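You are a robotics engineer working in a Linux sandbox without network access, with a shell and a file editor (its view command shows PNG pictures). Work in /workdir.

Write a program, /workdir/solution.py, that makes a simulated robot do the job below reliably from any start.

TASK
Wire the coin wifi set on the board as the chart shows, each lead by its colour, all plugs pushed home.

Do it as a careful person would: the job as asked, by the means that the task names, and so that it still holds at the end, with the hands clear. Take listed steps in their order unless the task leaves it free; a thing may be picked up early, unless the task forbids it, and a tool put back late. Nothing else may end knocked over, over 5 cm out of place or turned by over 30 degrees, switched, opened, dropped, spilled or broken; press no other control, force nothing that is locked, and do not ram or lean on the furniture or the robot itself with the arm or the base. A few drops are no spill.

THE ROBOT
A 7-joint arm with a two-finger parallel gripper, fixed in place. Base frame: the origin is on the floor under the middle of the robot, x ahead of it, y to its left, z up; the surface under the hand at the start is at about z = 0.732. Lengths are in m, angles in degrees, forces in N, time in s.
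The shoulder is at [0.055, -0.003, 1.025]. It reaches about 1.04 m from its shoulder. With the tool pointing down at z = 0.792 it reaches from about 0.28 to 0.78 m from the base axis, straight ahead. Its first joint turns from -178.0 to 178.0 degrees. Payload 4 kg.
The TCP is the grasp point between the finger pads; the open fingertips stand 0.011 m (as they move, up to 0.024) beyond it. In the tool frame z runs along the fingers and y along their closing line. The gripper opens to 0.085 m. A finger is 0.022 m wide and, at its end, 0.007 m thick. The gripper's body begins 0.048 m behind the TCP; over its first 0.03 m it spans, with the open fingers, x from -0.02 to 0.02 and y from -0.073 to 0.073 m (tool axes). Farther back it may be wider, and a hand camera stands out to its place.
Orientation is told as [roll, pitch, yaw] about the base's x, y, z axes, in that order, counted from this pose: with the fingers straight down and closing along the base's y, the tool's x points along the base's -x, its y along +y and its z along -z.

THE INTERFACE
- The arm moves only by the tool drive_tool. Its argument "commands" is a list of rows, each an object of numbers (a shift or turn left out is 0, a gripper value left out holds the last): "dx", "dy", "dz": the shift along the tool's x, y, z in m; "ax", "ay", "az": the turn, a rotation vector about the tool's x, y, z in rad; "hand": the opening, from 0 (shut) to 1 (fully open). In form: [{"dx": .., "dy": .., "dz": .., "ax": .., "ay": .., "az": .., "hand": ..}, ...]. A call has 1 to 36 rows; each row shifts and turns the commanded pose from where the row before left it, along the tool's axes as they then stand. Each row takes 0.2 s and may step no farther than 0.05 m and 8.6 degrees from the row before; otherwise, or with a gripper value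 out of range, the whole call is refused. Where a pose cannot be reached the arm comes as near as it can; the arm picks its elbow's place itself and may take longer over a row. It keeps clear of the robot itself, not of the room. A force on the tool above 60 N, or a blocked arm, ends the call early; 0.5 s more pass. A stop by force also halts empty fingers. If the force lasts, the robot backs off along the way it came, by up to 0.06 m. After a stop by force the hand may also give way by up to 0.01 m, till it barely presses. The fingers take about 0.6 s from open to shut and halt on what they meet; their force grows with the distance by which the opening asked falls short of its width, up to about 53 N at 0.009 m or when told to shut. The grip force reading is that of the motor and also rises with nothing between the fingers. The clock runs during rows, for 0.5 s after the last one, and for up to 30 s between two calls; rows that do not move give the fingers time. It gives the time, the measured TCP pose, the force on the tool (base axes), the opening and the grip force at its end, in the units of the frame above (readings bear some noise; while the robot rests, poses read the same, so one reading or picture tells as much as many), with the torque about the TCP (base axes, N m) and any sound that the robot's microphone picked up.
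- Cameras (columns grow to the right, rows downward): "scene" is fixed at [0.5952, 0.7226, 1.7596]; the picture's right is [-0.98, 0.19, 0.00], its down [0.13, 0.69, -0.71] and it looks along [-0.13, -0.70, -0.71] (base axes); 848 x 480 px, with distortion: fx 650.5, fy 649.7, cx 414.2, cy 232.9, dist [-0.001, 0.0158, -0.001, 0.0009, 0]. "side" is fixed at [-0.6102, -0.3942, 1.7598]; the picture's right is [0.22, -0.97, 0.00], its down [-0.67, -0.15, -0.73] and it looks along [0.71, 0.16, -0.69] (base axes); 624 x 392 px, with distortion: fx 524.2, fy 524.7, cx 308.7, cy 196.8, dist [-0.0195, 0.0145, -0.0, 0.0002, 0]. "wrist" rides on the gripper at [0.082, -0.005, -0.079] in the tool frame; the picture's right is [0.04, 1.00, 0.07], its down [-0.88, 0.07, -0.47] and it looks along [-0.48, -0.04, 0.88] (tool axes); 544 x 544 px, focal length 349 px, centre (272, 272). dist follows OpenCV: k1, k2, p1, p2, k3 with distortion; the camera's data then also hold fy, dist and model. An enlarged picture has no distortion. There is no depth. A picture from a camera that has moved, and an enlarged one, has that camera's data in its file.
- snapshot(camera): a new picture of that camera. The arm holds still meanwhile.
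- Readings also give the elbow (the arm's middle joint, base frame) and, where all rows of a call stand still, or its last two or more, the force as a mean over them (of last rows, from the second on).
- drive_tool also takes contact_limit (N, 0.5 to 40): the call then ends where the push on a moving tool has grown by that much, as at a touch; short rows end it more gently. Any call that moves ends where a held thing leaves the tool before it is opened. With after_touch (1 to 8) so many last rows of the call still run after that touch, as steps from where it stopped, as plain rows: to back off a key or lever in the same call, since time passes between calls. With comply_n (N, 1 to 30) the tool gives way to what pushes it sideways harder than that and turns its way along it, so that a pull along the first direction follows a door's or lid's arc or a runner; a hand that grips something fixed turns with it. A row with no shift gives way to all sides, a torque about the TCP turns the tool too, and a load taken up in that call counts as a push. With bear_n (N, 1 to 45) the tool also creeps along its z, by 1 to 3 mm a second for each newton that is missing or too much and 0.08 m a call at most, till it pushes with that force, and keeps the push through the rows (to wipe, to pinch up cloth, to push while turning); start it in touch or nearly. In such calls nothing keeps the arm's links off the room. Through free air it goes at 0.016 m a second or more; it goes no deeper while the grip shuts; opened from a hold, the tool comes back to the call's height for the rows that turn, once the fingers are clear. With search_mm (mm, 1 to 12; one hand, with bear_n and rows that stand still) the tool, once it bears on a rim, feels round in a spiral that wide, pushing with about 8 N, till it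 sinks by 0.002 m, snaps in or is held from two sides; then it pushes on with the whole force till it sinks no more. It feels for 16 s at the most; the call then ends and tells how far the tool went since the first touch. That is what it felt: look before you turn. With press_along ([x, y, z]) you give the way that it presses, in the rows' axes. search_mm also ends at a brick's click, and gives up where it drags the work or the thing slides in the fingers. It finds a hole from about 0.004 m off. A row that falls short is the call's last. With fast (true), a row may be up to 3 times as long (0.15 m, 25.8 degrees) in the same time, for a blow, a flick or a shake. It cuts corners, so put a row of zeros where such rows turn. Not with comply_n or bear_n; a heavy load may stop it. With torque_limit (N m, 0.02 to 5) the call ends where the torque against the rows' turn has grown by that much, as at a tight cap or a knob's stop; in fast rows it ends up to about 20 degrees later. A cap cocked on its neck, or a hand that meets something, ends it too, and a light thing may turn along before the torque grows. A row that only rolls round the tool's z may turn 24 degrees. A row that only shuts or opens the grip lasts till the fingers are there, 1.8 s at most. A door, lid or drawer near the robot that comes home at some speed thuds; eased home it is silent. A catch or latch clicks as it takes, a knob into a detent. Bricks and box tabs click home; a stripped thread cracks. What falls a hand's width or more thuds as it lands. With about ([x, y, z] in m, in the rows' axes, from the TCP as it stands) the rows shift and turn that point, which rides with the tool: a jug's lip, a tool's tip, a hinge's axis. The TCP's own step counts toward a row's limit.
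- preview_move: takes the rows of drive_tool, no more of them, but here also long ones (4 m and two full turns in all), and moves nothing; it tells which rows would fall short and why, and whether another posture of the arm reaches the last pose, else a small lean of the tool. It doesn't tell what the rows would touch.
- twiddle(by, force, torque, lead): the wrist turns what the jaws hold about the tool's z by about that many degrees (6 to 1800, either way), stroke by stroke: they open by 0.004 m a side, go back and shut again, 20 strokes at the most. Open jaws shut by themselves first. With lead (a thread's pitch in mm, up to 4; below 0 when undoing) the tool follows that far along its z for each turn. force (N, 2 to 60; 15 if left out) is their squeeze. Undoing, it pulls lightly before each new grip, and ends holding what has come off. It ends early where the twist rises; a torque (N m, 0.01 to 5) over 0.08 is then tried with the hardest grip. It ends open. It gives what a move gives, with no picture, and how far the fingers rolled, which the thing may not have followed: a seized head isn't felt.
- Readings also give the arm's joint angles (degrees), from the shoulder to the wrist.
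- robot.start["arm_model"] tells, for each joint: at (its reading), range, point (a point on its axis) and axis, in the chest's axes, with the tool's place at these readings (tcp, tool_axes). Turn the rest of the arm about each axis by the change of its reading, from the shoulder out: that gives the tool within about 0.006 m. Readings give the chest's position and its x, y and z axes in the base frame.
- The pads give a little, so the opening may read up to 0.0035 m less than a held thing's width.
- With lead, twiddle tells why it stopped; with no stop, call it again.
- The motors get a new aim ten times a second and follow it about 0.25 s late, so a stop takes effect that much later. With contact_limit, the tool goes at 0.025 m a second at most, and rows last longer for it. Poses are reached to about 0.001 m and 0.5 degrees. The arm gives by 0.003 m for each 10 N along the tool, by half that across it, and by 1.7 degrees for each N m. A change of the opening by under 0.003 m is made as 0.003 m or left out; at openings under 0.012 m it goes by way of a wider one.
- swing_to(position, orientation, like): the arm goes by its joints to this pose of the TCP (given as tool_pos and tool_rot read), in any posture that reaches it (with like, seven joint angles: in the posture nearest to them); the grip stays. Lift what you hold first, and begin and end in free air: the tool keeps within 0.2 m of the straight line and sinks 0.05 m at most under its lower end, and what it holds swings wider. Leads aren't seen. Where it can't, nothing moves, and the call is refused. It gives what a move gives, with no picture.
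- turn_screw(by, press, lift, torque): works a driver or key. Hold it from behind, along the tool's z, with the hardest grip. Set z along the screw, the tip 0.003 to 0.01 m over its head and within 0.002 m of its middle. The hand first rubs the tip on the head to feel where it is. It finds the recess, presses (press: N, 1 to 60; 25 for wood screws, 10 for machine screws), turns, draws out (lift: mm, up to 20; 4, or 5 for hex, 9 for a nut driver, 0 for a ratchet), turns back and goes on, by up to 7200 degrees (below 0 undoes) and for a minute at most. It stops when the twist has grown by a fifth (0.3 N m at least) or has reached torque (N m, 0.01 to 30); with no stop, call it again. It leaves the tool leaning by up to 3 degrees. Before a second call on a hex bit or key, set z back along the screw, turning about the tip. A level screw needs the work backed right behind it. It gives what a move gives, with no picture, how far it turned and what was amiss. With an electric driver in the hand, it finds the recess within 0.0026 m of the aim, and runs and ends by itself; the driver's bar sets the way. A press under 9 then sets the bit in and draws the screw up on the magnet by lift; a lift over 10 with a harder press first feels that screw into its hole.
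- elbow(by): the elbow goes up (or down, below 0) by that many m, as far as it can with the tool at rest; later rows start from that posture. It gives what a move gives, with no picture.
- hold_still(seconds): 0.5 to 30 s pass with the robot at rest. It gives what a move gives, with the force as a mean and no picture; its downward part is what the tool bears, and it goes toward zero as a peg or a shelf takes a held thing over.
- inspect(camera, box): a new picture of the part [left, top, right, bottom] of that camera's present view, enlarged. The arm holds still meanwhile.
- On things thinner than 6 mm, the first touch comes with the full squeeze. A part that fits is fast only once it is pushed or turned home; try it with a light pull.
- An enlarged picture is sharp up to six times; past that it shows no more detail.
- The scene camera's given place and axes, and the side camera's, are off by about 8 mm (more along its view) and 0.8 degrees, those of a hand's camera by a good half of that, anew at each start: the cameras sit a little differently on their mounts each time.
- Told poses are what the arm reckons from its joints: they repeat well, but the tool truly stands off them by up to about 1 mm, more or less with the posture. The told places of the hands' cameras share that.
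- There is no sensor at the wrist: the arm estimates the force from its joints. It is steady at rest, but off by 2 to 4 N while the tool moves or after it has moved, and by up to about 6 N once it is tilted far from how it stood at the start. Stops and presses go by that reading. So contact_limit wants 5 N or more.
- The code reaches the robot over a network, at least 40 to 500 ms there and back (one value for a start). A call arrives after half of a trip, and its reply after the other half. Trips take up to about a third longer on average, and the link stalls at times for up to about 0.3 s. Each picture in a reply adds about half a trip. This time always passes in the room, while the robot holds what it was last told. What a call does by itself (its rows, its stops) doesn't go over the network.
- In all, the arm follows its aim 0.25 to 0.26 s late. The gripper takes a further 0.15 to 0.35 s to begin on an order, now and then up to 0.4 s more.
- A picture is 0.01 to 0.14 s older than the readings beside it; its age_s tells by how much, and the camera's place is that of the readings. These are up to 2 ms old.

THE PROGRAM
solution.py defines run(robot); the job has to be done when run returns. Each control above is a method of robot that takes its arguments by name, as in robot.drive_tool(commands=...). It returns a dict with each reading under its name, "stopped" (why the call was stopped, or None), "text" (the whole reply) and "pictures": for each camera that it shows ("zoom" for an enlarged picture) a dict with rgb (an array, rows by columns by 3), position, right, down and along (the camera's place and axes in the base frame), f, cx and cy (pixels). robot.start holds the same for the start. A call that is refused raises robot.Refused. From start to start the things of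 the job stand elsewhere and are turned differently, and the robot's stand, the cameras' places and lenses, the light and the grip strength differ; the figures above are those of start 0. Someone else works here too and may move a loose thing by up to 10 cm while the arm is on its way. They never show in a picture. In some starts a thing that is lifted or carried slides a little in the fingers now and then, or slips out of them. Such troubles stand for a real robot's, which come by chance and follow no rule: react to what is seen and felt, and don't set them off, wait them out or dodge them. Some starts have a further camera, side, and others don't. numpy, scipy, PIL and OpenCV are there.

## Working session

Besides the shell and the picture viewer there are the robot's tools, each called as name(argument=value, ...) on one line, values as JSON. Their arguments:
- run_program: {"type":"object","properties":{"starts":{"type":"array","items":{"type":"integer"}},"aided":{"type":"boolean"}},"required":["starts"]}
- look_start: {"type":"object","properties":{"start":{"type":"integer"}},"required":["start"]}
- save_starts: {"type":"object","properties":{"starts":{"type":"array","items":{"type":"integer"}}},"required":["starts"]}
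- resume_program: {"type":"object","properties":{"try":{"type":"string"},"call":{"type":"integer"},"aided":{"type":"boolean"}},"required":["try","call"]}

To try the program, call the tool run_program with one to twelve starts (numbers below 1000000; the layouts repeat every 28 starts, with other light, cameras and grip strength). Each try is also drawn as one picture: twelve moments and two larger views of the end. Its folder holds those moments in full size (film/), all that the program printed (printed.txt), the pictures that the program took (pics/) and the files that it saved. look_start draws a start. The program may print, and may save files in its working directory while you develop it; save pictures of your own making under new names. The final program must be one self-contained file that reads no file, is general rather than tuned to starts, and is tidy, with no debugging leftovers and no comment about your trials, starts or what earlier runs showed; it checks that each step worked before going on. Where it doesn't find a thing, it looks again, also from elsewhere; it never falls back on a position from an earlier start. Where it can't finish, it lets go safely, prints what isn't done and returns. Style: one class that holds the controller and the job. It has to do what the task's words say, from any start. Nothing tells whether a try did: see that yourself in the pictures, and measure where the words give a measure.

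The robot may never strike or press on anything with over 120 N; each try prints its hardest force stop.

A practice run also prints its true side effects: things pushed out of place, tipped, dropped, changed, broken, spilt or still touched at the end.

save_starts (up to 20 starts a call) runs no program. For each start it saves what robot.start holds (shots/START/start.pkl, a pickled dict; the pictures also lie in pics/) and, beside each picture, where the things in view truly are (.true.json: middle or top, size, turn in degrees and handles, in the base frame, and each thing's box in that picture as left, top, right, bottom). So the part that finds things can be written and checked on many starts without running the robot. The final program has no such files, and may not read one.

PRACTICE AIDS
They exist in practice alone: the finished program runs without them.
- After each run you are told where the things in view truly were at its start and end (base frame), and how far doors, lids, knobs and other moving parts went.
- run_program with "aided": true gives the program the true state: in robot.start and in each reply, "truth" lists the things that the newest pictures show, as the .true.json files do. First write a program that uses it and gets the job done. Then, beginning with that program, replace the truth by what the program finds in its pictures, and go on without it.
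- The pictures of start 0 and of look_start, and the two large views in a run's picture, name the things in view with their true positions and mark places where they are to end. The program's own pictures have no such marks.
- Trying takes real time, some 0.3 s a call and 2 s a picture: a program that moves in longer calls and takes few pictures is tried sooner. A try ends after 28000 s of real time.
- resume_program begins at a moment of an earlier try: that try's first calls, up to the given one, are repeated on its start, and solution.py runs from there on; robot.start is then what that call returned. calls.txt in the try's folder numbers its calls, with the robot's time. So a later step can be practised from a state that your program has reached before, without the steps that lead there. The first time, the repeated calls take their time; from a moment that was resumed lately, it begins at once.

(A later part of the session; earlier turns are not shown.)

```bash
cd /workdir && cat parts/p1_motion.py parts/p2_camera.py parts/p3_board.py
```

```text
    # ------------------------------------------------------------------ moving

    def twists(self):
        """How joints 2 to 6 turn the hand about the base's origin and shift it, for each radian."""
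        R, shift, twists = np.eye(3), self.chest, []
        for axis, point, angle in zip(self.arm["axis"], self.arm["point"], self.joints - self.arm["at"]):
            pivot = R @ point + shift
            twists.append(np.r_[R @ axis, np.cross(pivot, R @ axis)])
            R = R @ turn(axis, angle)
            shift = pivot - R @ point
        return np.array(twists[1:6])

    def read(self, reply):
        """Takes in a reply, with the tool's pose corrected for the joints' zeros."""
        self.reply = reply
        self.joints = np.array(reply["joint angles"])
        twist = self.errors[6:] @ self.twists()
        self.p = spin(twist[:3]) @ reply["tool_pos"] + twist[3:]
        self.R = spin(twist[:3]) @ Rotation.from_euler("xyz", reply["tool_rot"], degrees=True).as_matrix() @ TOOL_DOWN
        self.force = np.array(reply["wrist_force"])
        self.width = reply["gripper_width"]
        self.sounds += reply.get("heard") or ""
        return reply

    def rows(self, poses, step=0.048, angle=8.5):
        """Rows that lead from the present pose through the given ones."""
        rows, p0, R0 = [], self.p, self.R
        for p, R in poses:
            w = Rotation.from_matrix(R0.T @ R).as_rotvec()
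            count = int(max(np.linalg.norm(p - p0) / step, np.degrees(np.linalg.norm(w)) / angle)) + 1
            for i in range(count):
                shift = (R0 @ spin(w * i / count)).T @ (p - p0)
                rows.append(dict(zip(("dx", "dy", "dz", "ax", "ay", "az"), (np.r_[shift, w] / count).tolist())))
            p0, R0 = p, R
        return rows

    def drive(self, rows, **options):
        """Runs the rows; tells whether they ran to their end."""
        for i in range(0, len(rows), 36):
            if self.read(self.robot.drive_tool(commands=rows[i:i + 36], **options))["stopped"]:
                return False
        return True

    def move(self, p, R=None, settle=0, step=0.045, **options):
        return self.drive(self.rows([(p, self.R if R is None else R)], step) + [{}] * settle, **options)

    def follow(self, poses, **options):
        """Drives through the poses, and raises the elbow whenever it has swung low."""
        rows = self.rows(poses)
        for i in range(0, len(rows), 12):
            if not self.drive(rows[i:i + 12] + [{}, {}] * (i + 12 >= len(rows)), **options):
                return False
            for low in (70, 78, 78):
                if self.joints[1] > low and abs(self.joints[2]) > 40:
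                    with contextlib.suppress(self.robot.Refused):
                        self.read(self.robot.elbow(by=0.1))
        return True

    def postures(self, p, R):
        """Joint angles with the elbow up, for both ways of the wrist, and the wrist's distance."""
        upper, fore, hand = LINKS
        w = p - hand * R[..., 2] - self.shoulder
        reach = np.linalg.norm(w, axis=-1)
        q4 = np.arccos(np.clip((reach ** 2 - upper ** 2 - fore ** 2) / (2 * upper * fore), -1, 1))
        q1 = np.arctan2(w[..., 1], w[..., 0])
        q2 = np.arccos(w[..., 2] / reach) - np.arctan2(fore * np.sin(q4), upper + fore * np.cos(q4))
        M = turn(Y, -np.degrees(q2 + q4)) @ turn(Z, -np.degrees(q1)) @ R * [-1, -1, 1]
        ways = [np.stack([q1, q2, 0 * q1, q4, -np.arctan2(s * M[..., 1, 2], s * M[..., 0, 2]),
                          s * np.arccos(np.clip(M[..., 2, 2], -1, 1)),
                          -np.arctan2(s * M[..., 2, 1], -s * M[..., 2, 0])], -1) for s in (1, -1)]
        return np.degrees(ways), reach

    def align(self, p, R):
        """Creeps to a pose nearby, unless something is in the way; tells whether it got there."""
        for _ in range(4):
            if not self.move(p, R, settle=1, contact_limit=10) or np.linalg.norm(self.p - p) < 0.45 * MM:
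                break
        return np.linalg.norm(self.p - p) < 2 * MM and Rotation.from_matrix(self.R.T @ R).magnitude() < 0.03

    def grip(self, opening):
        self.shut = opening == 0
        self.drive([dict(hand=min(1.0, opening / 0.085)), {}, {}])

    def roll(self, p, R):
        """The tool's lean from straight down, and its roll: zero with the camera turned away from the base."""
        lean = unit(np.cross(R[:, 2], Z)) * np.arccos(np.clip(-R[2, 2], -1, 1))
        outward = spin(-lean) @ R[:, 0]
        return lean, (heading(outward) - heading(p - self.shoulder) + 180) % 360 - 180

    def upright(self, R, share=1.0):
        return spin(-share * self.roll(self.p, R)[0]) @ R

    def stop(self, p, R, near=0.0):
        """A pose with its roll, counted so that it lies near the given one."""
        roll = self.roll(p, R)[1]
        return p, R, roll + 360 * round((near - roll) / 360)

    def here(self):
        return self.stop(self.p, self.R, self.joints[4] + self.joints[6])

    def route(self, stops, step=0.04, angle=7.5):
        """Poses through the stops, between which lean and roll change evenly."""
        marks = [np.r_[p, self.roll(p, R)[0], np.radians(roll + heading(p - self.shoulder) + 180)] for p, R, roll in stops]
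        poses = []
        for a, b in zip(marks, marks[1:]):
            count = int(max(np.linalg.norm(b[:3] - a[:3]) / step, np.degrees(np.linalg.norm(b[3:] - a[3:])) / angle)) + 1
            poses += [(m[:3], spin(m[3:6]) @ spin(m[6] * Z) @ TOOL_DOWN) for m in np.linspace(a, b, count + 1)[1:]]
        return poses

    def reachable(self, poses):
        picked = [poses[i] for i in np.unique(np.linspace(0, len(poses) - 1, 34).round().astype(int))]
        try:
            return "would fall short" not in self.robot.preview_move(commands=self.rows(picked, 4, 180))
        except self.robot.Refused:
            return False

    def swing(self, p, R, roll):
        like = min(self.postures(p, R)[0], key=lambda q: abs(q[4]) + abs(q[4] + q[6] - roll))
        angles = Rotation.from_matrix(R @ TOOL_DOWN).as_euler("xyz", degrees=True)
        try:
            self.read(self.robot.swing_to(position=p.tolist(), orientation=angles.tolist(), like=like.tolist()))
        except self.robot.Refused:
            return False
        return True

    def travel(self, p, R, roll):
        """Takes the empty hand through free air, and by the joints if the arm has wound itself up."""
        for _ in range(2):
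            poses = self.route([self.here(), (p, R, roll)])
            wound = abs(self.joints[2]) > 60 or abs(self.joints[4]) > 110 or not self.reachable(poses)
            if wound and min(self.p[2], p[2]) > TABLE_HEIGHT + 0.16 and self.swing(p, R, roll):
                poses = [(p, R)]
            if not self.follow(poses):
                raise Setback("the arm was stopped on its way")
            if np.linalg.norm(self.p - p) < 0.01 and Rotation.from_matrix(self.R.T @ R).magnitude() < 0.05:
                return True
        return False

    # ------------------------------------------------------------------ seeing

    def view(self, picture):
        axes = np.stack([picture["right"], picture["down"], picture["along"]], 1)
        return Record(rgb=picture["rgb"], f=picture["f"], centre=np.array([picture["cx"], picture["cy"]]) - 0.5,
                      eye=np.array(picture["position"]), axes=axes, p=self.p, R=self.R, width=self.width, twists=self.twists())

    @staticmethod
    def true_camera(view, errors):
        """The wrist camera's true place and axes, from the told ones."""
        twist = errors[6:] @ view.twists
        return spin(twist[:3]) @ (view.eye + view.axes @ errors[3:6]) + twist[3:], spin(twist[:3]) @ view.axes @ spin(errors[:3])

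    def correct(self, view):
        view.eye, view.axes = self.true_camera(view, self.errors)
        return view

    @staticmethod
    def project(view, points):
        d = (points - view.eye) @ view.axes
        return view.centre + view.f * d[..., :2] / np.maximum(d[..., 2:], 1e-6)

    @staticmethod
    def rays(view, pixels):
        d = (np.asarray(pixels, float) - view.centre) / view.f
        return unit(d @ view.axes[:, :2].T + view.axes[:, 2])

    @staticmethod
    def sample(image, pixels):
        """Values of the image at these pixels, and which of them lie inside it."""
        flat = pixels.reshape(-1, 2).astype(np.float32)
        padded = np.resize(flat, (len(flat) // 1024 + 1, min(1024, len(flat)), 2))
        values = cv2.remap(image, padded, None, cv2.INTER_LINEAR).reshape(-1, *image.shape[2:])[:len(flat)]
        inside = ((pixels >= 0) & (pixels <= np.array(image.shape[1::-1]) - 1)).all(-1)
        return values.reshape(pixels.shape[:-1] + image.shape[2:]), inside

    def picture(self, target=None, span=None):
        """A wrist picture: the whole view, or enlarged to so many metres round the target."""
        if target is None:
            return self.correct(self.view(self.robot.snapshot(camera="wrist")["pictures"]["wrist"]))
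        size = self.frame_size
        d = (target - self.p - self.R @ self.eye_offset) @ (self.R @ self.eye_axes)
        half = int(np.clip(self.focal * span / d[2], size / 6, size) / 2)
        u, v = np.clip(size / 2 + self.focal * d[:2] / d[2], half, size - half).astype(int).tolist()
        reply = self.robot.inspect(camera="wrist", box=[u - half, v - half, u + half, v + half])
        return self.correct(self.view(reply["pictures"]["zoom"]))

    def look(self, target, eye, roll=0.0):
        """Brings the wrist camera to the eye point, with the target in the part of its view that is free."""
        outward = unit((target - self.shoulder) * [1, 1, 0])
        for _ in range(12):
            along = unit(target - eye)
            right = unit(np.cross(along, turn(Z, roll) @ outward))
            R = np.stack([right, np.cross(along, right), along], 1) @ turn(X, -10.0) @ self.eye_axes.T
            R = Rotation.from_matrix(R).as_matrix()
            p = eye - R @ self.eye_offset
            (joints, _), reach = self.postures(p, R)
            if reach < 0.71 and joints[1] > -12 and joints[3] < 135 and joints[5] < 108:
                break
            eye = eye + outward * (0.015 if joints[1] <= -12 or joints[3] >= 135 else -0.015)
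        return self.travel(*self.stop(p, R))

    # ------------------------------------------------------------------ the board

    def outline_contrast(self, views, pose):
        """How well the edges of the six device tops show for the board at (x, y, heading, scale)."""
        along = np.linspace(-0.45, 0.45, 7)[:, None]
        points = np.array([[[x, 0, h] + (along * np.cross(out, Z) + out / 2) * [w, d, 0] * pose[3] + side * 4 * out
                            for x, w, d, h in DEVICES.values() for out in (X, -X, Y, -Y)] for side in (-1, 1)])
        points = [pose[0], pose[1], TABLE_HEIGHT] + points * MM @ turn(Z, pose[2]).T
        total = 0.0
        for view in views:
            colours, inside = self.sample(view.rgb, self.project(view, points))
            step = np.diff(np.log(colours + 15.0), axis=0)[0] * inside.all(0)[..., None]
            total += np.minimum(np.linalg.norm(step.mean(1), axis=-1), 0.9).sum()
        return total

    def spot_board(self, views):
        """The board's rough pose, from the blue controller and the row of boxes beside it."""
        grid = np.stack(np.meshgrid(np.arange(-0.4, 1, 0.004), np.arange(-1, 1, 0.004), TABLE_HEIGHT + 0.04), -1)[:, :, 0]
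        poses = []
        for view in views:
            colours = self.sample(view.rgb, self.project(view, grid))[0].astype(float)
            blueness = (colours[..., 2] - colours[..., 0]) / (colours.sum(-1) + 20)
            for level in (0.15, 0.24):
                mask = cv2.morphologyEx((blueness > level).astype(np.uint8), cv2.MORPH_CLOSE, np.ones((5, 5)))
                count, labels = cv2.connectedComponents(cv2.morphologyEx(mask, cv2.MORPH_OPEN, np.ones((5, 5))))
                for blob in (grid[labels == k] for k in range(1, count)):
                    x, y, _ = blob.mean(0)
                    new = all(np.hypot(x - pose[0], y - pose[1]) > 0.004 for pose in poses)
                    if new and 300 < len(blob) < 2500 and 0.4 < np.hypot(x, y) < 0.9:
                        poses += [np.array([x, y, np.degrees(np.arctan2(y, x)) + a, 1]) for a in range(-130, -49, 2)]
        poses.sort(key=lambda pose: -self.outline_contrast(views, pose))
        spread = np.vstack([np.zeros(4), np.diag([0.012, 0.012, 1.7, -0.02])])
        fits = [minimize(lambda q: -self.outline_contrast(views, q), pose, method="Nelder-Mead",
                         options=dict(initial_simplex=pose + spread, maxfev=150)) for pose in poses[:4]]
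        if not fits:
            return False
        x, y, yaw, self.scale = min(fits, key=lambda fit: fit.fun).x
        self.origin, self.axes = np.array([x, y, TABLE_HEIGHT]), turn(Z, yaw)
        return True

    def place(self, x, y, z):
        return self.origin + self.axes @ [x, y, z]

    def calibrate(self, views):
        """Finds the errors of camera and joints with which the rays to the same feature meet, and corrects the views."""
        sift = cv2.SIFT_create(700, enable_precise_upscale=True)
        features = [sift.detectAndCompute(cv2.cvtColor(view.rgb, cv2.COLOR_RGB2GRAY), None) for view in views]
        index, sights = [], []
        for i, j in itertools.combinations(range(len(views)), 2):
            if 0.03 < np.linalg.norm(views[i].eye - views[j].eye) < 0.33 and min(len(features[k][0]) for k in (i, j)) > 2:
                for best, second in cv2.BFMatcher().knnMatch(features[i][1], features[j][1], k=2):
                    if best.distance < 0.7 * second.distance:
                        index.append((i, j))
                        sights.append([self.rays(views[k], features[k][0][n].pt) @ views[k].axes
                                       for k, n in ((i, best.queryIdx), (j, best.trainIdx))])
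        index, sights = np.array(index), np.array(sights)

        def meet(errors):
            starts, axes = (np.array(part)[index] for part in zip(*(self.true_camera(view, errors) for view in views)))
            rays = (axes @ sights[..., None])[..., 0]
            normal, base = np.cross(rays[:, 0], rays[:, 1]), starts[:, 1] - starts[:, 0]
            depth = (np.cross(base, rays[:, 1]) * normal).sum(1) / (normal ** 2).sum(1)
            return (base * unit(normal)).sum(1) / MM, starts[:, 0, 2] + depth * rays[:, 0, 2]

        gap, height = meet(self.errors)
        keep = (abs(gap) < 15) & (abs(height - TABLE_HEIGHT - 0.05) < 0.1)
        index, sights = index[keep], sights[keep]
        for softness in (1.5, 0.25):
            self.errors = least_squares(lambda errors: meet(errors)[0], self.errors, loss="cauchy", f_scale=softness, x_scale=MM).x
        self.debug("calib", np.median(abs(meet(self.errors)[0])).round(2), np.degrees(self.errors[:3]).round(2).tolist(), self.errors[3:6] * 1000, np.degrees(self.errors[6:]).round(2).tolist())
        for view in views:
            self.correct(view)

    def plan_view(self, view, middle, half, pitch):
        """The picture redrawn as seen from above on the level of a point, in the board's axes."""
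        x, y = (np.arange(-round(h / pitch), round(h / pitch) + 1) * pitch for h in half)
        points = middle + x[None, :, None] * self.axes[:, 0] + y[:, None, None] * self.axes[:, 1]
        return np.sqrt(self.sample(view.rgb, self.project(view, points))[0].astype(np.float32))

    @staticmethod
    def box_contrast(image, half_x, half_y, cap):
        """For every pixel, how sharply a box of this size round it stands out on all four sides."""
        total = 0
        for axis, reach, length in ((1, half_x, half_y), (0, half_y, half_x)):
            size = 2 * int(0.75 * length) + 1
            slope = cv2.blur(np.gradient(image, axis=axis), (1, size) if axis else (size, 1))
            edge = np.log1p(np.linalg.norm(slope, axis=-1) / cap)
            total = total + np.roll(edge, round(reach), axis) + np.roll(edge, -round(reach), axis)
        return total

    def top_level(self, name, views):
        """The height at which the pictures of a device's top agree."""
        x, w, d, h = np.array(DEVICES[name]) * MM

        def agreement(level):
            middle = np.r_[self.place(x, 0, 0)[:2], level]
            tops = [self.plan_view(view, middle, (w / 2 - 0.008, d / 2 - 0.008), 0.6 * MM).sum(-1) for view in views]
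            return np.corrcoef([(top - cv2.GaussianBlur(top, (0, 0), 8)).ravel() for top in tops]).sum()

        level = TABLE_HEIGHT + h
        for span, step in ((0.02, 0.002), (0.0018, 0.0002)):
            level = max(level + np.arange(-span, span + step / 2, step), key=agreement)
        return level

    def bezel_map(self, middle, views, reach, pitch):
        """How clearly a socket's frame shows at each place round this point."""
        image = np.mean([self.plan_view(view, middle, (0.013 + reach, 0.012 + reach), pitch) for view in views], 0)
        half = np.array(BEZEL) * MM * self.scale / pitch / 2
        score = self.box_contrast(cv2.GaussianBlur(image, (0, 0), 1.5), *half, 0.03)
        (row, column), n = np.array(score.shape) // 2, round(reach / pitch)
        return score[row - n:row + n + 1, column - n:column + n + 1]

    def fit_bezel(self, middle, views, reach):
        score = self.bezel_map(middle, views, reach, 0.2 * MM)
        _, peak, _, where = cv2.minMaxLoc(score)
        return middle + self.axes[:, :2] @ (np.array(where) - len(score) // 2) * 0.2 * MM, peak

    def fit_board(self, close):
        """Places the board and every socket from the enlarged pictures of each device."""
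        tops = {name: self.top_level(name, views) for name, views in close.items()}
        owners = [socket.split()[0] for socket in SOCKETS]
        middles = np.array([[DEVICES[name][0], 0, 0] for name in owners]) * MM
        offsets = np.array([[x, y, 0] for x, y, _ in SOCKETS.values()]) * MM

        def layout(change):
            """The sockets for a board that is shifted along x and y, turned and sized."""
            local = middles + change[..., None, 3:] * offsets
            local = local + change[..., None, 2:3] * np.cross(Z, local) + change[..., None, :3] * [1, 1, 0]
            return self.origin * [1, 1, 0] + local @ self.axes.T + np.outer([tops[name] for name in owners], Z)

        self.scale, steps = 0.975, np.arange(-0.015, 0.0151, 0.00125)
        rough = layout(np.array([0, 0, 0, self.scale]))
        maps = [self.bezel_map(point, close[name], 0.024, 0.6 * MM) for point, name in zip(rough, owners)]
        shifts, peaks = np.array(list(itertools.product(steps, steps, 2 * steps))), []
        for size in np.arange(0.93, 1.04, 0.02):
            changes = np.c_[shifts, np.full(len(shifts), size)]
            pixels = (layout(changes) - rough) @ self.axes[:, :2] / (0.6 * MM) + 40
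            score = sum(self.sample(image, pixels[:, k])[0] for k, image in enumerate(maps))
            peaks.append((score.max(), changes[score.argmax()].tolist()))
        best = np.array(max(peaks)[1])
        self.scale = best[3]
        found = np.array([self.fit_bezel(point, close[name], 2 * MM)[0] for point, name in zip(layout(best), owners)])
        best = least_squares(lambda q: (layout(q) - found).ravel() / MM, best, loss="soft_l1", f_scale=0.3).x
        agree = np.linalg.norm(found - layout(best), axis=1) < MM
        self.sockets = dict(zip(SOCKETS, np.where(agree[:, None], found, layout(best))))
        table = np.median([tops[name] - DEVICES[name][3] * MM * best[3] for name in DEVICES])
        self.origin, self.axes, self.scale = np.r_[self.place(*best[:3])[:2], table], self.axes @ spin(best[2] * Z), best[3]
        return agree.sum() >= 10

    def lettering(self, name, views):
        """The points of a device's top that bear pale print."""
        (x0, x1), (y0, y1), (_, top) = self.board_boxes()[list(DEVICES).index(name)]
        grid = np.array([self.place(x, y, top) for x in np.arange(x0, x1, MM) for y in np.arange(y0, y1, MM)])
        level = np.median([self.sample(view.rgb, self.project(view, grid))[0].min(-1) for view in views], 0)
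        return grid[level > np.median(level) + 25]

    def find_board(self):
        """Finds the board, calibrates the wrist camera and the arm on it and measures the sockets."""
        views = [self.view(picture) for picture in self.robot.start["pictures"].values()]
        self.drive([dict(hand=0.3)])
        for bearing in (None, -25, 15, -65):
            if bearing is None and self.spot_board(views):
                target = self.origin
            else:
                target = turn(Z, bearing or 0) @ [0.65, 0, TABLE_HEIGHT]
            self.look(target, target * [0.8, 0.8, 1] + 0.58 * Z)
            views.append(self.picture())
            if not self.spot_board(views):
                continue
            self.errors, wide, rolled, close = np.zeros(11), [], [], {name: [] for name in DEVICES}
            for k, pair in enumerate(zip(list(DEVICES)[::2], list(DEVICES)[1::2])):
                x = np.mean([DEVICES[name][0] for name in pair]) * MM
                for side, back in ((-1, 0.03), (0, 0.14), (1, 0.03)):
                    self.look(self.place(x, 0, 0.045), self.place(x + 0.11 * side, -back, 0.33), 30 * side * (-1) ** k)
                    wide.append(self.picture())
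                    for name in pair:
                        close[name].append(self.picture(self.place(DEVICES[name][0] * MM, 0, 0.045), 0.17))
            for x, roll in ((0.2, 70), (-0.14, 70), (-0.14, -70), (0.2, -70)):
                self.look(self.place(x, 0, 0.045), self.place(x, -0.08, 0.27), roll)
                rolled += [self.picture(), self.picture(self.place(x, 0, 0.045), 0.17)]
            self.calibrate(wide + rolled + sum(close.values(), []))
            if self.spot_board(wide) and self.fit_board(close):
                self.labels = np.vstack([self.lettering(name, close[name]) for name in ("supply", "controller", "injector")])
                return
            views = wide[1::3]
        raise Setback("the board was not found")
```

```bash
cd /workdir && cat parts/p4_leads.py; cat dev/ed.py; ./sm 026
```

```text
    # ------------------------------------------------------------------ finding leads

    @staticmethod
    def hand_boxes(width):
        """Boxes in the tool's frame that hold the fingers, the gripper, its cameras and the wrist."""
        half = width / MM / 2
        boxes = [((-x, x), sorted((side * half, side * (half + y))), z) for side in (1, -1) for x, y, z in
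                 ((11, 6.5, (13.5, 23.5)), (11, 13, (-12, 13.5)), (19, 24, (-30, -12)), (19, 42, (-48, -30)))]
        boxes += [((-20, 20), (-70, 70), (-78, -48)), ((-20, 20), (-60, 60), (-100, -78)), ((68, 112), (-23, 13), (-115, -75)),
                  ((-60, -33), (-20, 20), (-135, -85)), ((40, 80), (-46, 46), (-175, -125))]
        boxes += [((-x, x), (-y, y), (-310, -78)) for x, y in ((44, 17), (33, 33), (17, 44))]
        return np.array(boxes) * MM

    def board_boxes(self):
        """Boxes in the board's frame: the six devices, then the plate."""
        boxes = [((x - w * self.scale / 2, x + w * self.scale / 2), (-d * self.scale / 2, d * self.scale / 2),
                  (0, h * self.scale)) for x, w, d, h in DEVICES.values()]
        return np.array(boxes + [((-365, 395), (-72, 72), (0, 14))]) * MM

    def outline(self, view, boxes, origin, axes):
        mask = np.zeros(view.rgb.shape[:2], np.uint8)
        for box in boxes:
            corners = origin + np.array(list(itertools.product(*box))) @ axes.T
            if ((corners - view.eye) @ view.axes[:, 2]).min() > 0.01:
                cv2.fillConvexPoly(mask, cv2.convexHull(self.project(view, corners).astype(np.int32)), 1)
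        return mask > 0

    def local(self, points):
        return (points - self.origin) @ self.axes

    def paint(self, view):
        """Gives the view a layer for each lead: 200 on the lead, 100 off it, 0 where it could not be told."""
        rgb = cv2.GaussianBlur(view.rgb.astype(np.float32), (0, 0), 0.7)
        hue, saturation, value = cv2.split(cv2.cvtColor(rgb, cv2.COLOR_RGB2HSV))
        per_mm = MM * view.f / (view.eye[2] - self.origin[2])
        coarse = cv2.resize(view.rgb, None, fx=0.4 / per_mm, fy=0.4 / per_mm, interpolation=cv2.INTER_AREA)
        ground = cv2.resize(cv2.medianBlur(coarse, 19), rgb.shape[1::-1]).astype(np.float32)
        hand = self.outline(view, self.hand_boxes(view.width)[:9] + [-MM, MM], view.p, view.R)
        boxes = self.board_boxes() + [-1.5 * MM, 1.5 * MM]
        frames = [self.local(mouth)[:, None] + np.outer([13, 11.5, 0], [-MM, MM]) for mouth in self.sockets.values()]
        strip = [((x, x + 0.11), (-0.31, 0), (0, 0)) for x in np.arange(-0.41, 0.4, 0.11)]
        devices, controller, pale, plate, table = (self.outline(view, part, self.origin, self.axes) for part in (
            boxes[:6], boxes[2:3], frames + [boxes[0], boxes[4], boxes[5]], boxes[6:] + [-3 * MM, 3 * MM], strip))
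        plate &= ~devices & ~hand
        timber = np.percentile(rgb[plate], 70, axis=0) if plate.any() else np.zeros(3)
        glare = (value > 248) & (hue > 25) & (hue < 70) & (saturation > 0.12)

        def widen(image, size):
            return cv2.dilate(image, np.ones((int(size * per_mm) | 1,) * 2, np.uint8))

        def stands_out(fits, level, base, on_plate):
            lift = level - np.maximum(base, np.where(plate, on_plate, -20))
            peak = widen(lift * fits, 9)
            return fits & (peak > 40) & (lift > 0.42 * peak)

        masks, clear = {}, {colour: ~hand for colour in CHART}
        printed = np.histogram2d(*self.project(view, self.labels).T[::-1], [np.arange(n + 1) - 0.5 for n in hue.shape])[0]
        pale |= widen(printed, 3.5) > 0
        pale |= ~devices & (ground.min(-1) > np.maximum(0.84 * ground.max(-1), np.where(table, 205, 130)))
        clear["white"] &= ~pale
        clear["blue"] &= ~controller
        fits = clear["white"] & (saturation < 0.27) & (rgb[..., 0] > 1.1 * np.minimum(ground[..., 0], 215))
        masks["white"] = stands_out(fits, rgb.min(-1), ground.min(-1), timber.min())
        for colour, (low, high) in self.bands.items():
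            vivid, mix = HUES[colour][2:]
            fits = clear[colour] & ((hue - low) % 360 < high - low) & (saturation > vivid) & (saturation * value > 30) & ~glare
            masks[colour] = stands_out(fits, rgb @ np.float32(mix), widen(ground @ np.float32(mix), 40 * (high < 90)), timber @ mix)
        view.hues = (hue[np.any([masks[colour] for colour in HUES], 0) & table & ~plate & ~devices] + 30) % 360 - 30
        gaps = [cv2.distanceTransform((~masks[colour]).astype(np.uint8), cv2.DIST_L2, 3) for colour in ("orange", "yellow")]
        glare &= (np.minimum(*gaps) < 7 * per_mm) & (np.abs(rgb - ground).max(-1) > 35)
        masks["orange"] |= glare & (gaps[0] < gaps[1])
        masks["yellow"] |= glare & (gaps[0] >= gaps[1])
        view.layers = {colour: (100 * masks[colour] + 100 * clear[colour]).astype(np.uint8) for colour in CHART}
        return view

    def learn_hues(self, views):
        """Sets the borders between kindred colours midway between the hues that the leads have in this light."""
        hues = np.concatenate([self.paint(view).hues for view in views])
        for pair in (("red", "orange"), ("orange", "yellow"), ("blue", "purple")) * 5:
            below, beyond = (self.bands[colour] for colour in pair)
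            groups = [hues[(hues > low) & (hues < high)] for low, high in (below, beyond)]
            if min(map(len, groups)) > 50:
                below[1] = beyond[0] = np.mean([np.median(group) for group in groups])

    def join(self, tiles):
        """One painted view from several enlarged parts of the same sight."""
        view = Record(**vars(tiles[0]))
        size = int(1.6 * self.frame_size)
        view.f, view.centre, view.tiles = 1.6 * self.focal, np.full(2, size / 2), tiles
        warps = [np.c_[np.eye(2) * view.f / tile.f, view.centre - tile.centre * view.f / tile.f] for tile in tiles]
        view.layers = {colour: np.max([cv2.warpAffine(tile.layers.pop(colour), warp, (size, size))
                                       for tile, warp in zip(tiles, warps)], 0) for colour in CHART}
        return view

    def shows(self, view, colour, points):
        """Whether the points have the lead's colour in a view, and whether they can be seen there."""
        values = self.sample(view.layers[colour], self.project(view, points))[0] * np.float32(0.01)
        return np.maximum(values - 1, 0), np.minimum(values, 1)

    def floor(self, points):
        """The height of the table, plate or device under these points."""
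        flat, boxes = self.local(points)[..., None, :2], self.board_boxes()
        over = ((flat > boxes[:, :2, 0]) & (flat < boxes[:, :2, 1])).all(-1)
        return self.origin[2] + (over * boxes[:, 2, 1]).max(-1)

    def trace(self, views, colour):
        """Points in space that have the lead's colour in all views that show them."""
        found, loose = [np.zeros((0, 3))], self.anchor(colour) is None
        ceiling = ([-0.17, -0.1], [0.03, 0.09]) if loose else ([-0.28, -0.14, 0.07, 0.16], [0.035, 0.18, 0.18, 0.08])
        for view in views:
            stride = max(1, int(1.8 * MM * view.f / (view.eye[2] - self.origin[2])))
            pixels = np.argwhere(view.layers[colour][::stride, ::stride] > 150)[:, ::-1] * stride
            rays = self.rays(view, pixels)[:, None]
            levels = self.origin[2] + np.arange(1.5 * MM, max(ceiling[1]), 2 * MM)[:, None]
            points = (view.eye + rays * (levels - view.eye[2]) / rays[..., 2:]).reshape(-1, 3)
            x, y, z = self.local(points).T
            points = points[(x > -0.41) & (x < 0.5) & (y > -0.42) & (y < 0.16) & (z < np.interp(y, *ceiling))]
            if len(points):
                hits, sights = np.sum([self.shows(other, colour, points) for other in views], 0)
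                found.append(points[(hits > 1.5) & (hits > 0.8 * sights)])
        points = np.unique(np.round(np.vstack(found) / (1.5 * MM)), axis=0) * 1.5 * MM
        return points[points[:, 2] > self.floor(points)]

    def thin(self, points):
        """Fewer points of a lead, without the false ones that stand over its lying parts."""
        height = points[:, 2] - self.floor(points)
        lying = cKDTree(points[height < 0.003, :2]).query(points[:, :2])[0] < 0.002
        return np.unique(np.round(points[~lying | (height < 0.005) | (height > 0.035)] / 0.003), axis=0) * 0.003

    def plug_score(self, views, colour, kind, middles, axes):
        """How much the lead's colour looks like a plug's body with a cable behind it and nothing round it."""
        width, thickness, _, _, _, tip = PLUGS[kind]
        inner, outer = 0.17 * (width + thickness), width / 2 + 3.2
        front = 14.5 + (tip if colour == "white" else 0)
        marks = np.array([(t, s, 0.09 if s else 0.02) for t in (-9, -4.5, 0, 4.5, 9) for s in (-inner, 0, inner)]
                         + [(t, 0, 0.1) for t in (-14, -18, -22, -26)]
                         + [(t, s, -0.06) for t in (-8, 0, 8) for s in (-outer, outer)]
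                         + [(t, s, -0.06) for t in (-15, -21) for s in (-5, 5)]
                         + [(t, s, -0.07) for t in (front, front + 4) for s in (-inner, 0, inner)])
        total = weight = 0
        for view in views:
            across = unit(np.cross(axes, middles - view.eye))
            points = middles[..., None, :] + MM * (marks[:, :1] * axes[..., None, :] + marks[:, 1:2] * across[..., None, :])
            hits, sights = self.shows(view, colour, points)
            shown = sights.mean(-1) > 0.7
            total, weight = total + shown * (hits @ marks[:, 2]), weight + shown
        return total / np.maximum(weight, 2.2) / 1.4

    def spot_plugs(self, views, colour, kinds, points):
        """The loose plugs of a lead, the most plug-like first."""
        points = points[points[:, 2] < self.floor(points) + 0.06]
        if len(points) == 0:
            return []
        bulk = cKDTree(points).query_ball_point(points, 5 * MM, return_length=True)
        directions = np.array([turn(Z, yaw) @ turn(Y, dip) @ X for dip in range(-40, 81, 20) for yaw in range(0, 360, 12)])
        random, anchor, plugs = np.random.default_rng(0), self.anchor(colour), []
        while bulk.max() > 45 and len(plugs) < 14:
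            seed = points[bulk.argmax()]
            bulk[np.linalg.norm(points - seed, axis=1) < 0.016] = 0
            for kind in kinds:
                axes = np.repeat(directions, 5, 0)
                middles = seed + axes * np.resize([-8, -4, 0, 4, 8], len(axes))[:, None] * MM
                for spread in (1.0, 0.7, 0.45, 0.3, 0.0):
                    aloft = middles[:, 2] - self.floor(middles) - 0.017 * abs(axes[:, 2])
                    score = self.plug_score(views, colour, kind, middles, axes) - 0.05 * abs(axes[:, 2])
                    score -= np.interp(aloft, (-0.02, 0, 0.006, 0.046), (0.8, 0, 0, 0.08))
                    best = np.repeat(np.argsort(-score)[:12], 25)
                    middles = middles[best] + random.normal(0, 2.2 * MM * spread, (len(best), 3))
                    axes = unit(axes[best] + random.normal(0, 0.13 * spread, (len(best), 3)))
                plugs.append(Record(colour=colour, kind=kind, middle=middles.mean(0), axis=unit(axes.mean(0)), score=score.max()))
        if anchor is not None:
            plugs = [plug for plug in plugs if 0.035 < np.linalg.norm(plug.middle - anchor - 0.02 * Z) < LENGTHS[colour] + 0.03]
        plugs.sort(key=lambda plug: -plug.score)
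        return [plug for i, plug in enumerate(plugs)
                if plug.score > 0.45 and all(np.linalg.norm(plug.middle - other.middle) > 0.02 for other in plugs[:i])]

    @staticmethod
    def plug_parts(kind):
        """Corner points of body, boot, cable and tip in a plug's frame: x to the tip, y along its width."""
        width, thickness, radius, tip_width, tip_thickness, tip = np.array(PLUGS[kind]) * MM
        angles = np.radians(np.arange(9, 360, 18))
        circle = np.c_[np.cos(angles), np.sin(angles)]

        def ring(x, w, t, r):
            return np.c_[np.full(len(circle), x), np.sign(circle) * [w / 2 - r, t / 2 - r] + r * circle]

        ease = 0.3 * MM if width == thickness else radius
        body = [ring(end * (BODY / 2 - ease * (1 - s)), width - 2 * ease * (1 - c), thickness - 2 * ease * (1 - c),
                     radius - ease * (1 - c)) for end in (1, -1) for s, c in ((0, 1), (0.707, 0.707), (1, 0))]
        rounds = [ring(-BODY / 2 - x, d, d, d / 2) for x, d in ((0, 7.2 * MM), (BOOT, 5.3 * MM), (BOOT - MM, CABLE), (2 * BOOT, CABLE))]
        nose = [ring(BODY / 2 + x, tip_width, tip_thickness, tip_width / 2 if width == thickness else 0) for x in (0, tip)]
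        return [np.vstack(part) for part in (body, rounds[:2], rounds[2:], nose)]

    def silhouette(self, view, plug):
        """Points along the outline of a plug's coloured parts in a view, with their outward directions."""
        parts = [plug.middle + self.scale * part @ plug.axes.T for part in self.shapes[plug.kind]]
        pixels = [self.project(view, part).astype(np.float32) for part in parts]
        hulls = [cv2.convexHull(part, returnPoints=False)[:, 0] for part in pixels]
        tip_hides = plug.colour == "white" or plug.axes[:, 0] @ (plug.middle - view.eye) < 0
        points, normals = [], []
        for k, others in ((0, [1, 2, 3] if tip_hides else [1, 2]), (1, [0, 2])):
            loop = parts[k][np.r_[hulls[k], hulls[k][0]]]
            edges = np.diff(loop, axis=0)
            outward = np.cross(edges, unit(loop[1:] - view.eye))
            lengths = np.r_[0, np.cumsum(np.linalg.norm(outward, axis=1))]
            where = np.interp(np.arange(0, lengths[-1] - 1e-5, 0.8 * MM), lengths, np.arange(len(lengths)))
            index = where.astype(int)
            spots = loop[index] + (where - index)[:, None] * edges[index]
            shown, flat = np.ones(len(spots), bool), self.project(view, spots)[:, None]
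            for corners in (pixels[j][hulls[j]] for j in others):
                sides, spokes = np.roll(corners, -1, 0) - corners, flat - corners
                shown &= (sides[:, 0] * spokes[..., 1] - sides[:, 1] * spokes[..., 0]).min(1) < 0
            points.append(spots[shown])
            normals.append(unit(outward[index[shown]]))
        return np.vstack(points), np.vstack(normals)

    def tint(self, view, colour):
        """An image that is high on the lead's colour, in light and in shade."""
        rgb = cv2.GaussianBlur(view.rgb.astype(np.float32), (0, 0), 1.2)
        rgb[self.outline(view, self.hand_boxes(view.width)[:9], view.p, view.R)] = np.nan
        if colour == "white":
            return np.log(rgb.min(-1) + 25) / 3
        return rgb @ np.float32(HUES[colour][3]) / (rgb.max(-1) + 40)

    def snap_outline(self, views, tints, plug, reaches, slack):
        """Moves a plug's model onto the edges in the pictures; slack tells how far each of its six values may go."""
        plug, moved = Record(**vars(plug)), np.zeros(6)
        for reach in reaches:
            offsets, effects, gaps, strengths = np.arange(-reach - 0.3, reach + 0.31, 0.1), [], [], []
            for view, tint in zip(views, tints):
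                points, normals = self.silhouette(view, plug)
                profile, inside = self.sample(tint, self.project(view, points[:, None] + MM * offsets[:, None] * normals[:, None]))
                shown = (inside & ~np.isnan(profile))[:, abs(offsets) < 0.55].all(1)
                points, normals = points[shown], normals[shown]
                fall = np.nan_to_num((profile[:, :-6] - profile[:, 6:]) * inside[:, 6:])[shown]
                best = (fall * (1 - 0.4 * (offsets[3:-3] / reach) ** 2)).argmax(1)
                arm, normals = (points - plug.middle) @ plug.axes / MM, normals @ plug.axes
                effects.append(np.c_[normals, np.cross(arm, normals)])
                gaps.append(offsets[3 + best])
                strengths.append(np.clip(fall[np.arange(len(best)), best] / 0.2, 0, 1))
            effect, gap, strength = np.vstack(effects), np.concatenate(gaps), np.concatenate(strengths)
            step = np.zeros(6)
            for _ in range(5):
                weight = strength / (1 + ((gap - effect @ step) / (0.2 * reach)) ** 2)
                step = np.linalg.solve(effect.T * weight @ effect + np.diag(slack ** -2), effect.T @ (weight * gap) - moved / slack ** 2)
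            moved += step
            plug.middle, plug.axes = plug.middle + plug.axes @ step[:3] * MM, plug.axes @ spin(step[3:])
        plug.axis, plug.fit = plug.axes[:, 0], np.sum(strength / (1 + ((gap - effect @ step) / 0.25) ** 2)) / max(len(gap), 12)
        return plug

    def fit_plug(self, views, guess, kinds):
        """The plug's exact pose and kind, from enlarged pictures."""
        tints, across = [self.tint(view, guess.colour) for view in views], unit(np.cross(Z, guess.axis))
        level, fits = np.stack([guess.axis, across, np.cross(guess.axis, across)], 1), []
        for kind in kinds:
            for roll in (0,) if kind in ROUND else (0, 30, 60, 90, -60, -30):
                plug = Record(colour=guess.colour, kind=kind, middle=guess.middle, axes=level @ turn(X, roll))
                fits.append(self.snap_outline(views, tints, plug, (4, 3, 2, 1.2, 0.8, 0.8), np.array([9, 9, 9, 0.3, 0.5, 0.5])))

        def merit(plug):
            lowest = self.local(plug.middle + self.scale * self.shapes[plug.kind][0] @ plug.axes.T)[:, 2].min()
            return plug.fit + 0.03 * abs(plug.axes[2, 2]) - np.interp(lowest / MM, (-4, -1), (0.15, 0))

        return max(fits, key=merit)

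    def last_look(self, plug):
        """The plug as it shows before the open fingers, from where its roll is seen best."""
        view, fits = self.picture(plug.middle, 0.07), []
        tint = self.tint(view, plug.colour)
        for roll, play in [(0, 0.003)] + [(roll, 0.3) for roll in (0, 25, 50, 90, -50, -25) if plug.kind not in ROUND]:
            guess = Record(colour=plug.colour, kind=plug.kind, middle=plug.middle, axes=plug.axes @ turn(X, roll))
            slack = np.r_[1.5 - 1.4 * abs(guess.axes[2]), play, 0.003, 0.003]
            fits.append(self.snap_outline([view], [tint], guess, (2.5, 1.5, 0.8, 0.8), slack))
        self.debug("pre", view, max(fits, key=lambda seen: seen.fit + 0.07 * (seen is fits[0])), plug)
        return max(fits, key=lambda seen: seen.fit + 0.07 * (seen is fits[0]))

    def laid_flat(self, plug):
        """A roughly placed plug as it most likely lies: on its broad side, and level if it is near to that."""
        plug, rest = Record(**vars(plug)), self.floor(plug.middle) + PLUGS[plug.kind][1] * MM * self.scale / 2
        if abs(plug.axis[2]) < 0.3 and plug.middle[2] < rest + 0.003:
            plug.axis = unit(plug.axis * [1, 1, 0])
        plug.middle = np.r_[plug.middle[:2], max(plug.middle[2], rest + 0.015 * abs(plug.axis[2]))]
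        across = unit(np.cross(Z, plug.axis))
        plug.axes = np.stack([plug.axis, across, np.cross(plug.axis, across)], 1)
        return plug

    def survey(self, low, high, y):
        """Pictures of a stretch of the table from several sides, and the points of every lead in it."""
        stops = np.linspace(low - 0.15, high + 0.15, 3 + 2 * int((high - low) / 0.3))
        if abs(self.local(self.p)[0] - stops[-1]) < abs(self.local(self.p)[0] - stops[0]):
            stops = stops[::-1]
        sights = []
        for k, stop in enumerate(stops):
            x = np.clip(stop, min(low + 0.12, (low + high) / 2), max(high - 0.12, (low + high) / 2))
            target = self.place(x, y, 0)
            eye = self.place(np.clip(stop, x - 0.15, x + 0.15), min(y + 0.15, 0.08) - 0.18 * (k % 2 == 0), 0.42)
            self.look(target, eye, 0.7 * (heading(self.axes[:, 1]) - heading(target - self.shoulder)))
            sights.append([self.picture(self.place(x + side, y, 0), 0.38) for side in (-0.12, 0.12)])
        if not self.seated and high - low > 0.6:
            self.learn_hues(sum(sights, []))
        views = [self.join([self.paint(tile) for tile in tiles]) for tiles in sights]
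        return views, {colour: self.trace(views, colour) for colour in CHART}

    def close_views(self, middle, axis):
        """Enlarged pictures, from three sides, of a plug or a stretch of cable."""
        across = unit(np.cross(Z, axis))
        along = np.cross(across, Z) * np.copysign(1, np.cross(across, Z) @ (self.place(0, -0.2, 0) - middle))
        across *= np.copysign(1, across @ (self.p - middle))
        views = []
        for side in (0.11 * across - 0.02 * along, 0.09 * along, -0.11 * across - 0.02 * along):
            self.look(middle, middle + side + 0.3 * Z)
            views.append(self.paint(self.picture(middle, 0.11)))
        return views

    def measure(self, guess, kinds):
        """The exact pose of the plug at or near a guessed place, with the close views that show it."""
        for _ in range(2):
            views = self.close_views(guess.middle, guess.axis)
            plug = self.fit_plug(views, guess, kinds)
            if plug.fit < 0.6:
                for other in self.spot_plugs(views, guess.colour, kinds, self.trace(views, guess.colour))[:1]:
                    plug = max(plug, self.fit_plug(views, other, kinds), key=lambda plug: plug.fit)
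            self.debug("measure", views, plug)
            if plug.fit < 0.35:
                return None, views
            if np.linalg.norm(plug.middle - guess.middle) < 0.025:
                break
            guess = plug
        return plug, views

    def refresh(self, leads, views, middle):
        """Replaces the leads' points round a place by those that close views of it give."""
        for colour, points in leads.items():
            close = self.thin(self.trace(views, colour))
            leads[colour] = np.vstack([points[np.linalg.norm(points - middle, axis=1) > 0.04],
                                       close[np.linalg.norm(close - middle, axis=1) <= 0.04]])

    def stands_in(self, views, colour, socket):
        """Whether the pictures show a plug of this colour standing home in the socket."""
        home = Record(colour=colour, kind=SOCKETS[socket][2], middle=self.sockets[socket] + BODY * self.scale / 2 * Z,
                      axes=np.stack([-Z, self.axes[:, 0], -self.axes[:, 1]], 1))
        gain, least = (3, 0.19) if colour == "white" else (1, 0.12)
        seen = self.snap_outline(views, [gain * self.tint(view, colour) for view in views], home, (3, 2, 1.2, 0.8, 0.8),
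                                 np.array([2, 1, 1, 0.02, 0.02, 0.02]))
        self.debug("stands", socket, seen, home)
        return seen.fit > least and np.linalg.norm(seen.middle - home.middle) < 0.003
def sub(f,a,b,n=1):
    f='/workdir/'+f; s=open(f).read(); assert s.count(a)>=1,(f,a); open(f,'w').write(s.replace(a,b) if n==0 else s.replace(a,b,n))
def between(f,a,b,new):
    f='/workdir/'+f; s=open(f).read(); i=s.index(a); j=s.index(b,i); open(f,'w').write(s[:i]+new+s[j:])
P0,P1,P2,P3,P4,P5,P6=['parts/'+x+'.py' for x in('p0_head','p1_motion','p2_camera','p3_board','p4_leads','p5_plan','p6_job')]
137: WH WH RE re:reach@296 RE OR OR GR GR PU PU YE YE BL bl:awk@966 BL check 1064 t1587 END 14 wall 1761 cpu 95
142: WH wh:awk@177 WH RE RE OR OR GR GR PU PU YE YE BL bl:awk@982 BL check 1101 t1657 END 14 wall 1853 cpu 120
144: tug@123 tug@125 wh:caught@130 WH WH RE RE OR OR GR GR PU PU YE YE BL tug@993 bl:slip@996 BL2 check 1114 t1774 END 14 wall 1942 cpu 80
145: WH WH3 RE RE OR OR GR2 GR PU PU YE YE BL bl:awk@1039 BL check 1152 t1809 END 14 wall 2032 cpu 88
146: WH WH2 RE re:awk@331 RE OR OR GR2 gr:awk@680 gr:noin@747 GR7 PU pu:reach@995 pu:reach@1034 pu:reach@1071 pu:reach@1119 pu:awk@1173 pu:awk@1219 pu:awk@1274 YE ye:awk@1393 YE BL bl:awk@1570 BL pu:awk@1689 pu:reach@1728 pu:awk@1775 PU check 1877 t2706 END 14 wall 2907 cpu 187
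147: WH WH RE RE OR OR GR GR PU PU YE YE BL bl:awk@1024 BL check 1134 t1782 END 14 wall 1976 cpu 94
148: WH WH RE RE OR OR GR GR7 PU PU YE ye:noin@877 ye:awk@924 YE BL bl:awk@1098 BL check 1203 t1890 END 14 wall 2088 cpu 101
149: WH WH RE RE OR OR GR GR PU PU YE YE BL bl:awk@947 BL check 1050 t1556 END 14 wall 1795 cpu 95
150: WH WH re:awk@261 re:awk@325 RE RE OR OR GR GR PU PU ye:awk@952 YE YE BL2 BL check 1301 t2088 END 14 wall 2197 cpu 91
```

```bash
cd /workdir && cat dev/o_p2.py; ls dev | head -100; ls runs | tail -5; ls runs/026* | head
```

```text
from off import *
for f in sys.argv[1:]:
    w,(p,so,L,o)=ld(f); print(f,w.scale,(w.board_boxes()[[3,4,5,6]]*1000).round().reshape(4,-1).tolist())
    for q in w.pinches(p.colour,p,L)[:7]:
        fi,re=w.hand_points(q.opening); P=q.p+re@q.R.T; T=q.p+fi@q.R.T
        print(f' cost {q.cost:.1f} span {q.part.span:.3f} open {q.opening*1000:.0f}',(w.local(q.part.middle)*1000).round(),'p',(w.local(q.p)*1000).round(),'z',(q.R[:,2]@w.axes).round(2),'x',(q.R[:,0]@w.axes).round(2),f'roll {q.roll:.0f} room {1000*(P[:,2]-w.relief(P)).min():.0f} strain {w.strain(q.p,q.R,q.roll,re):.1f} ymax {w.local(P[w.local(P)[:,2]<0.06])[:,1].max()*1000 if (w.local(P)[:,2]<0.06).any() else 0:.0f}')
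ba0.py
base.py
boards.pkl
boards.py
cal
d1.pkl
d12.pkl
d15.pkl
d2.pkl
d20.pkl
e1.py
e2.py
e3.py
e3lib.py
e4.py
ed.py
grip.py
he0.npy
main.py
mont.py
o_cal.py
o_chk.py
o_chk2.py
o_cl.py
o_dim.py
o_fing.py
o_fit.py
o_free.py
o_grip.py
o_hand.py
o_hov.py
o_hue.py
o_hue2.py
o_ini.py
o_kin.py
o_kin2.py
o_mask.py
o_mount.py
o_mount2.py
o_mount3.py
o_mount4.py
o_obs.py
o_p2.py
o_p3.py
o_pin.py
o_plan.py
o_press.py
o_refit.py
o_rev.py
o_roll.py
o_sec.py
o_slip.py
o_spot.py
o_st.py
o_stress.py
o_sv.py
o_tint.py
o_tr.py
o_wh.py
o_why.py
o_yaw.py
off.py
ortho0.py
ortho1.py
t_cal.py
t_collect.py
t_dev.py
t_kin.py
t_res.py
x1.py
x2.py
x3.py
x4.py
x5.py
026_start146
026_start147
026_start148
026_start149
026_start150
runs/026_start137:
0067_state.pkz
0095_survey.jpg
0095_survey.pkz
0104_measure.jpg
0104_measure.pkz
0105_plan.pkz
0115_pre.jpg
0128_hand.jpg
0128_hand.pkz
```

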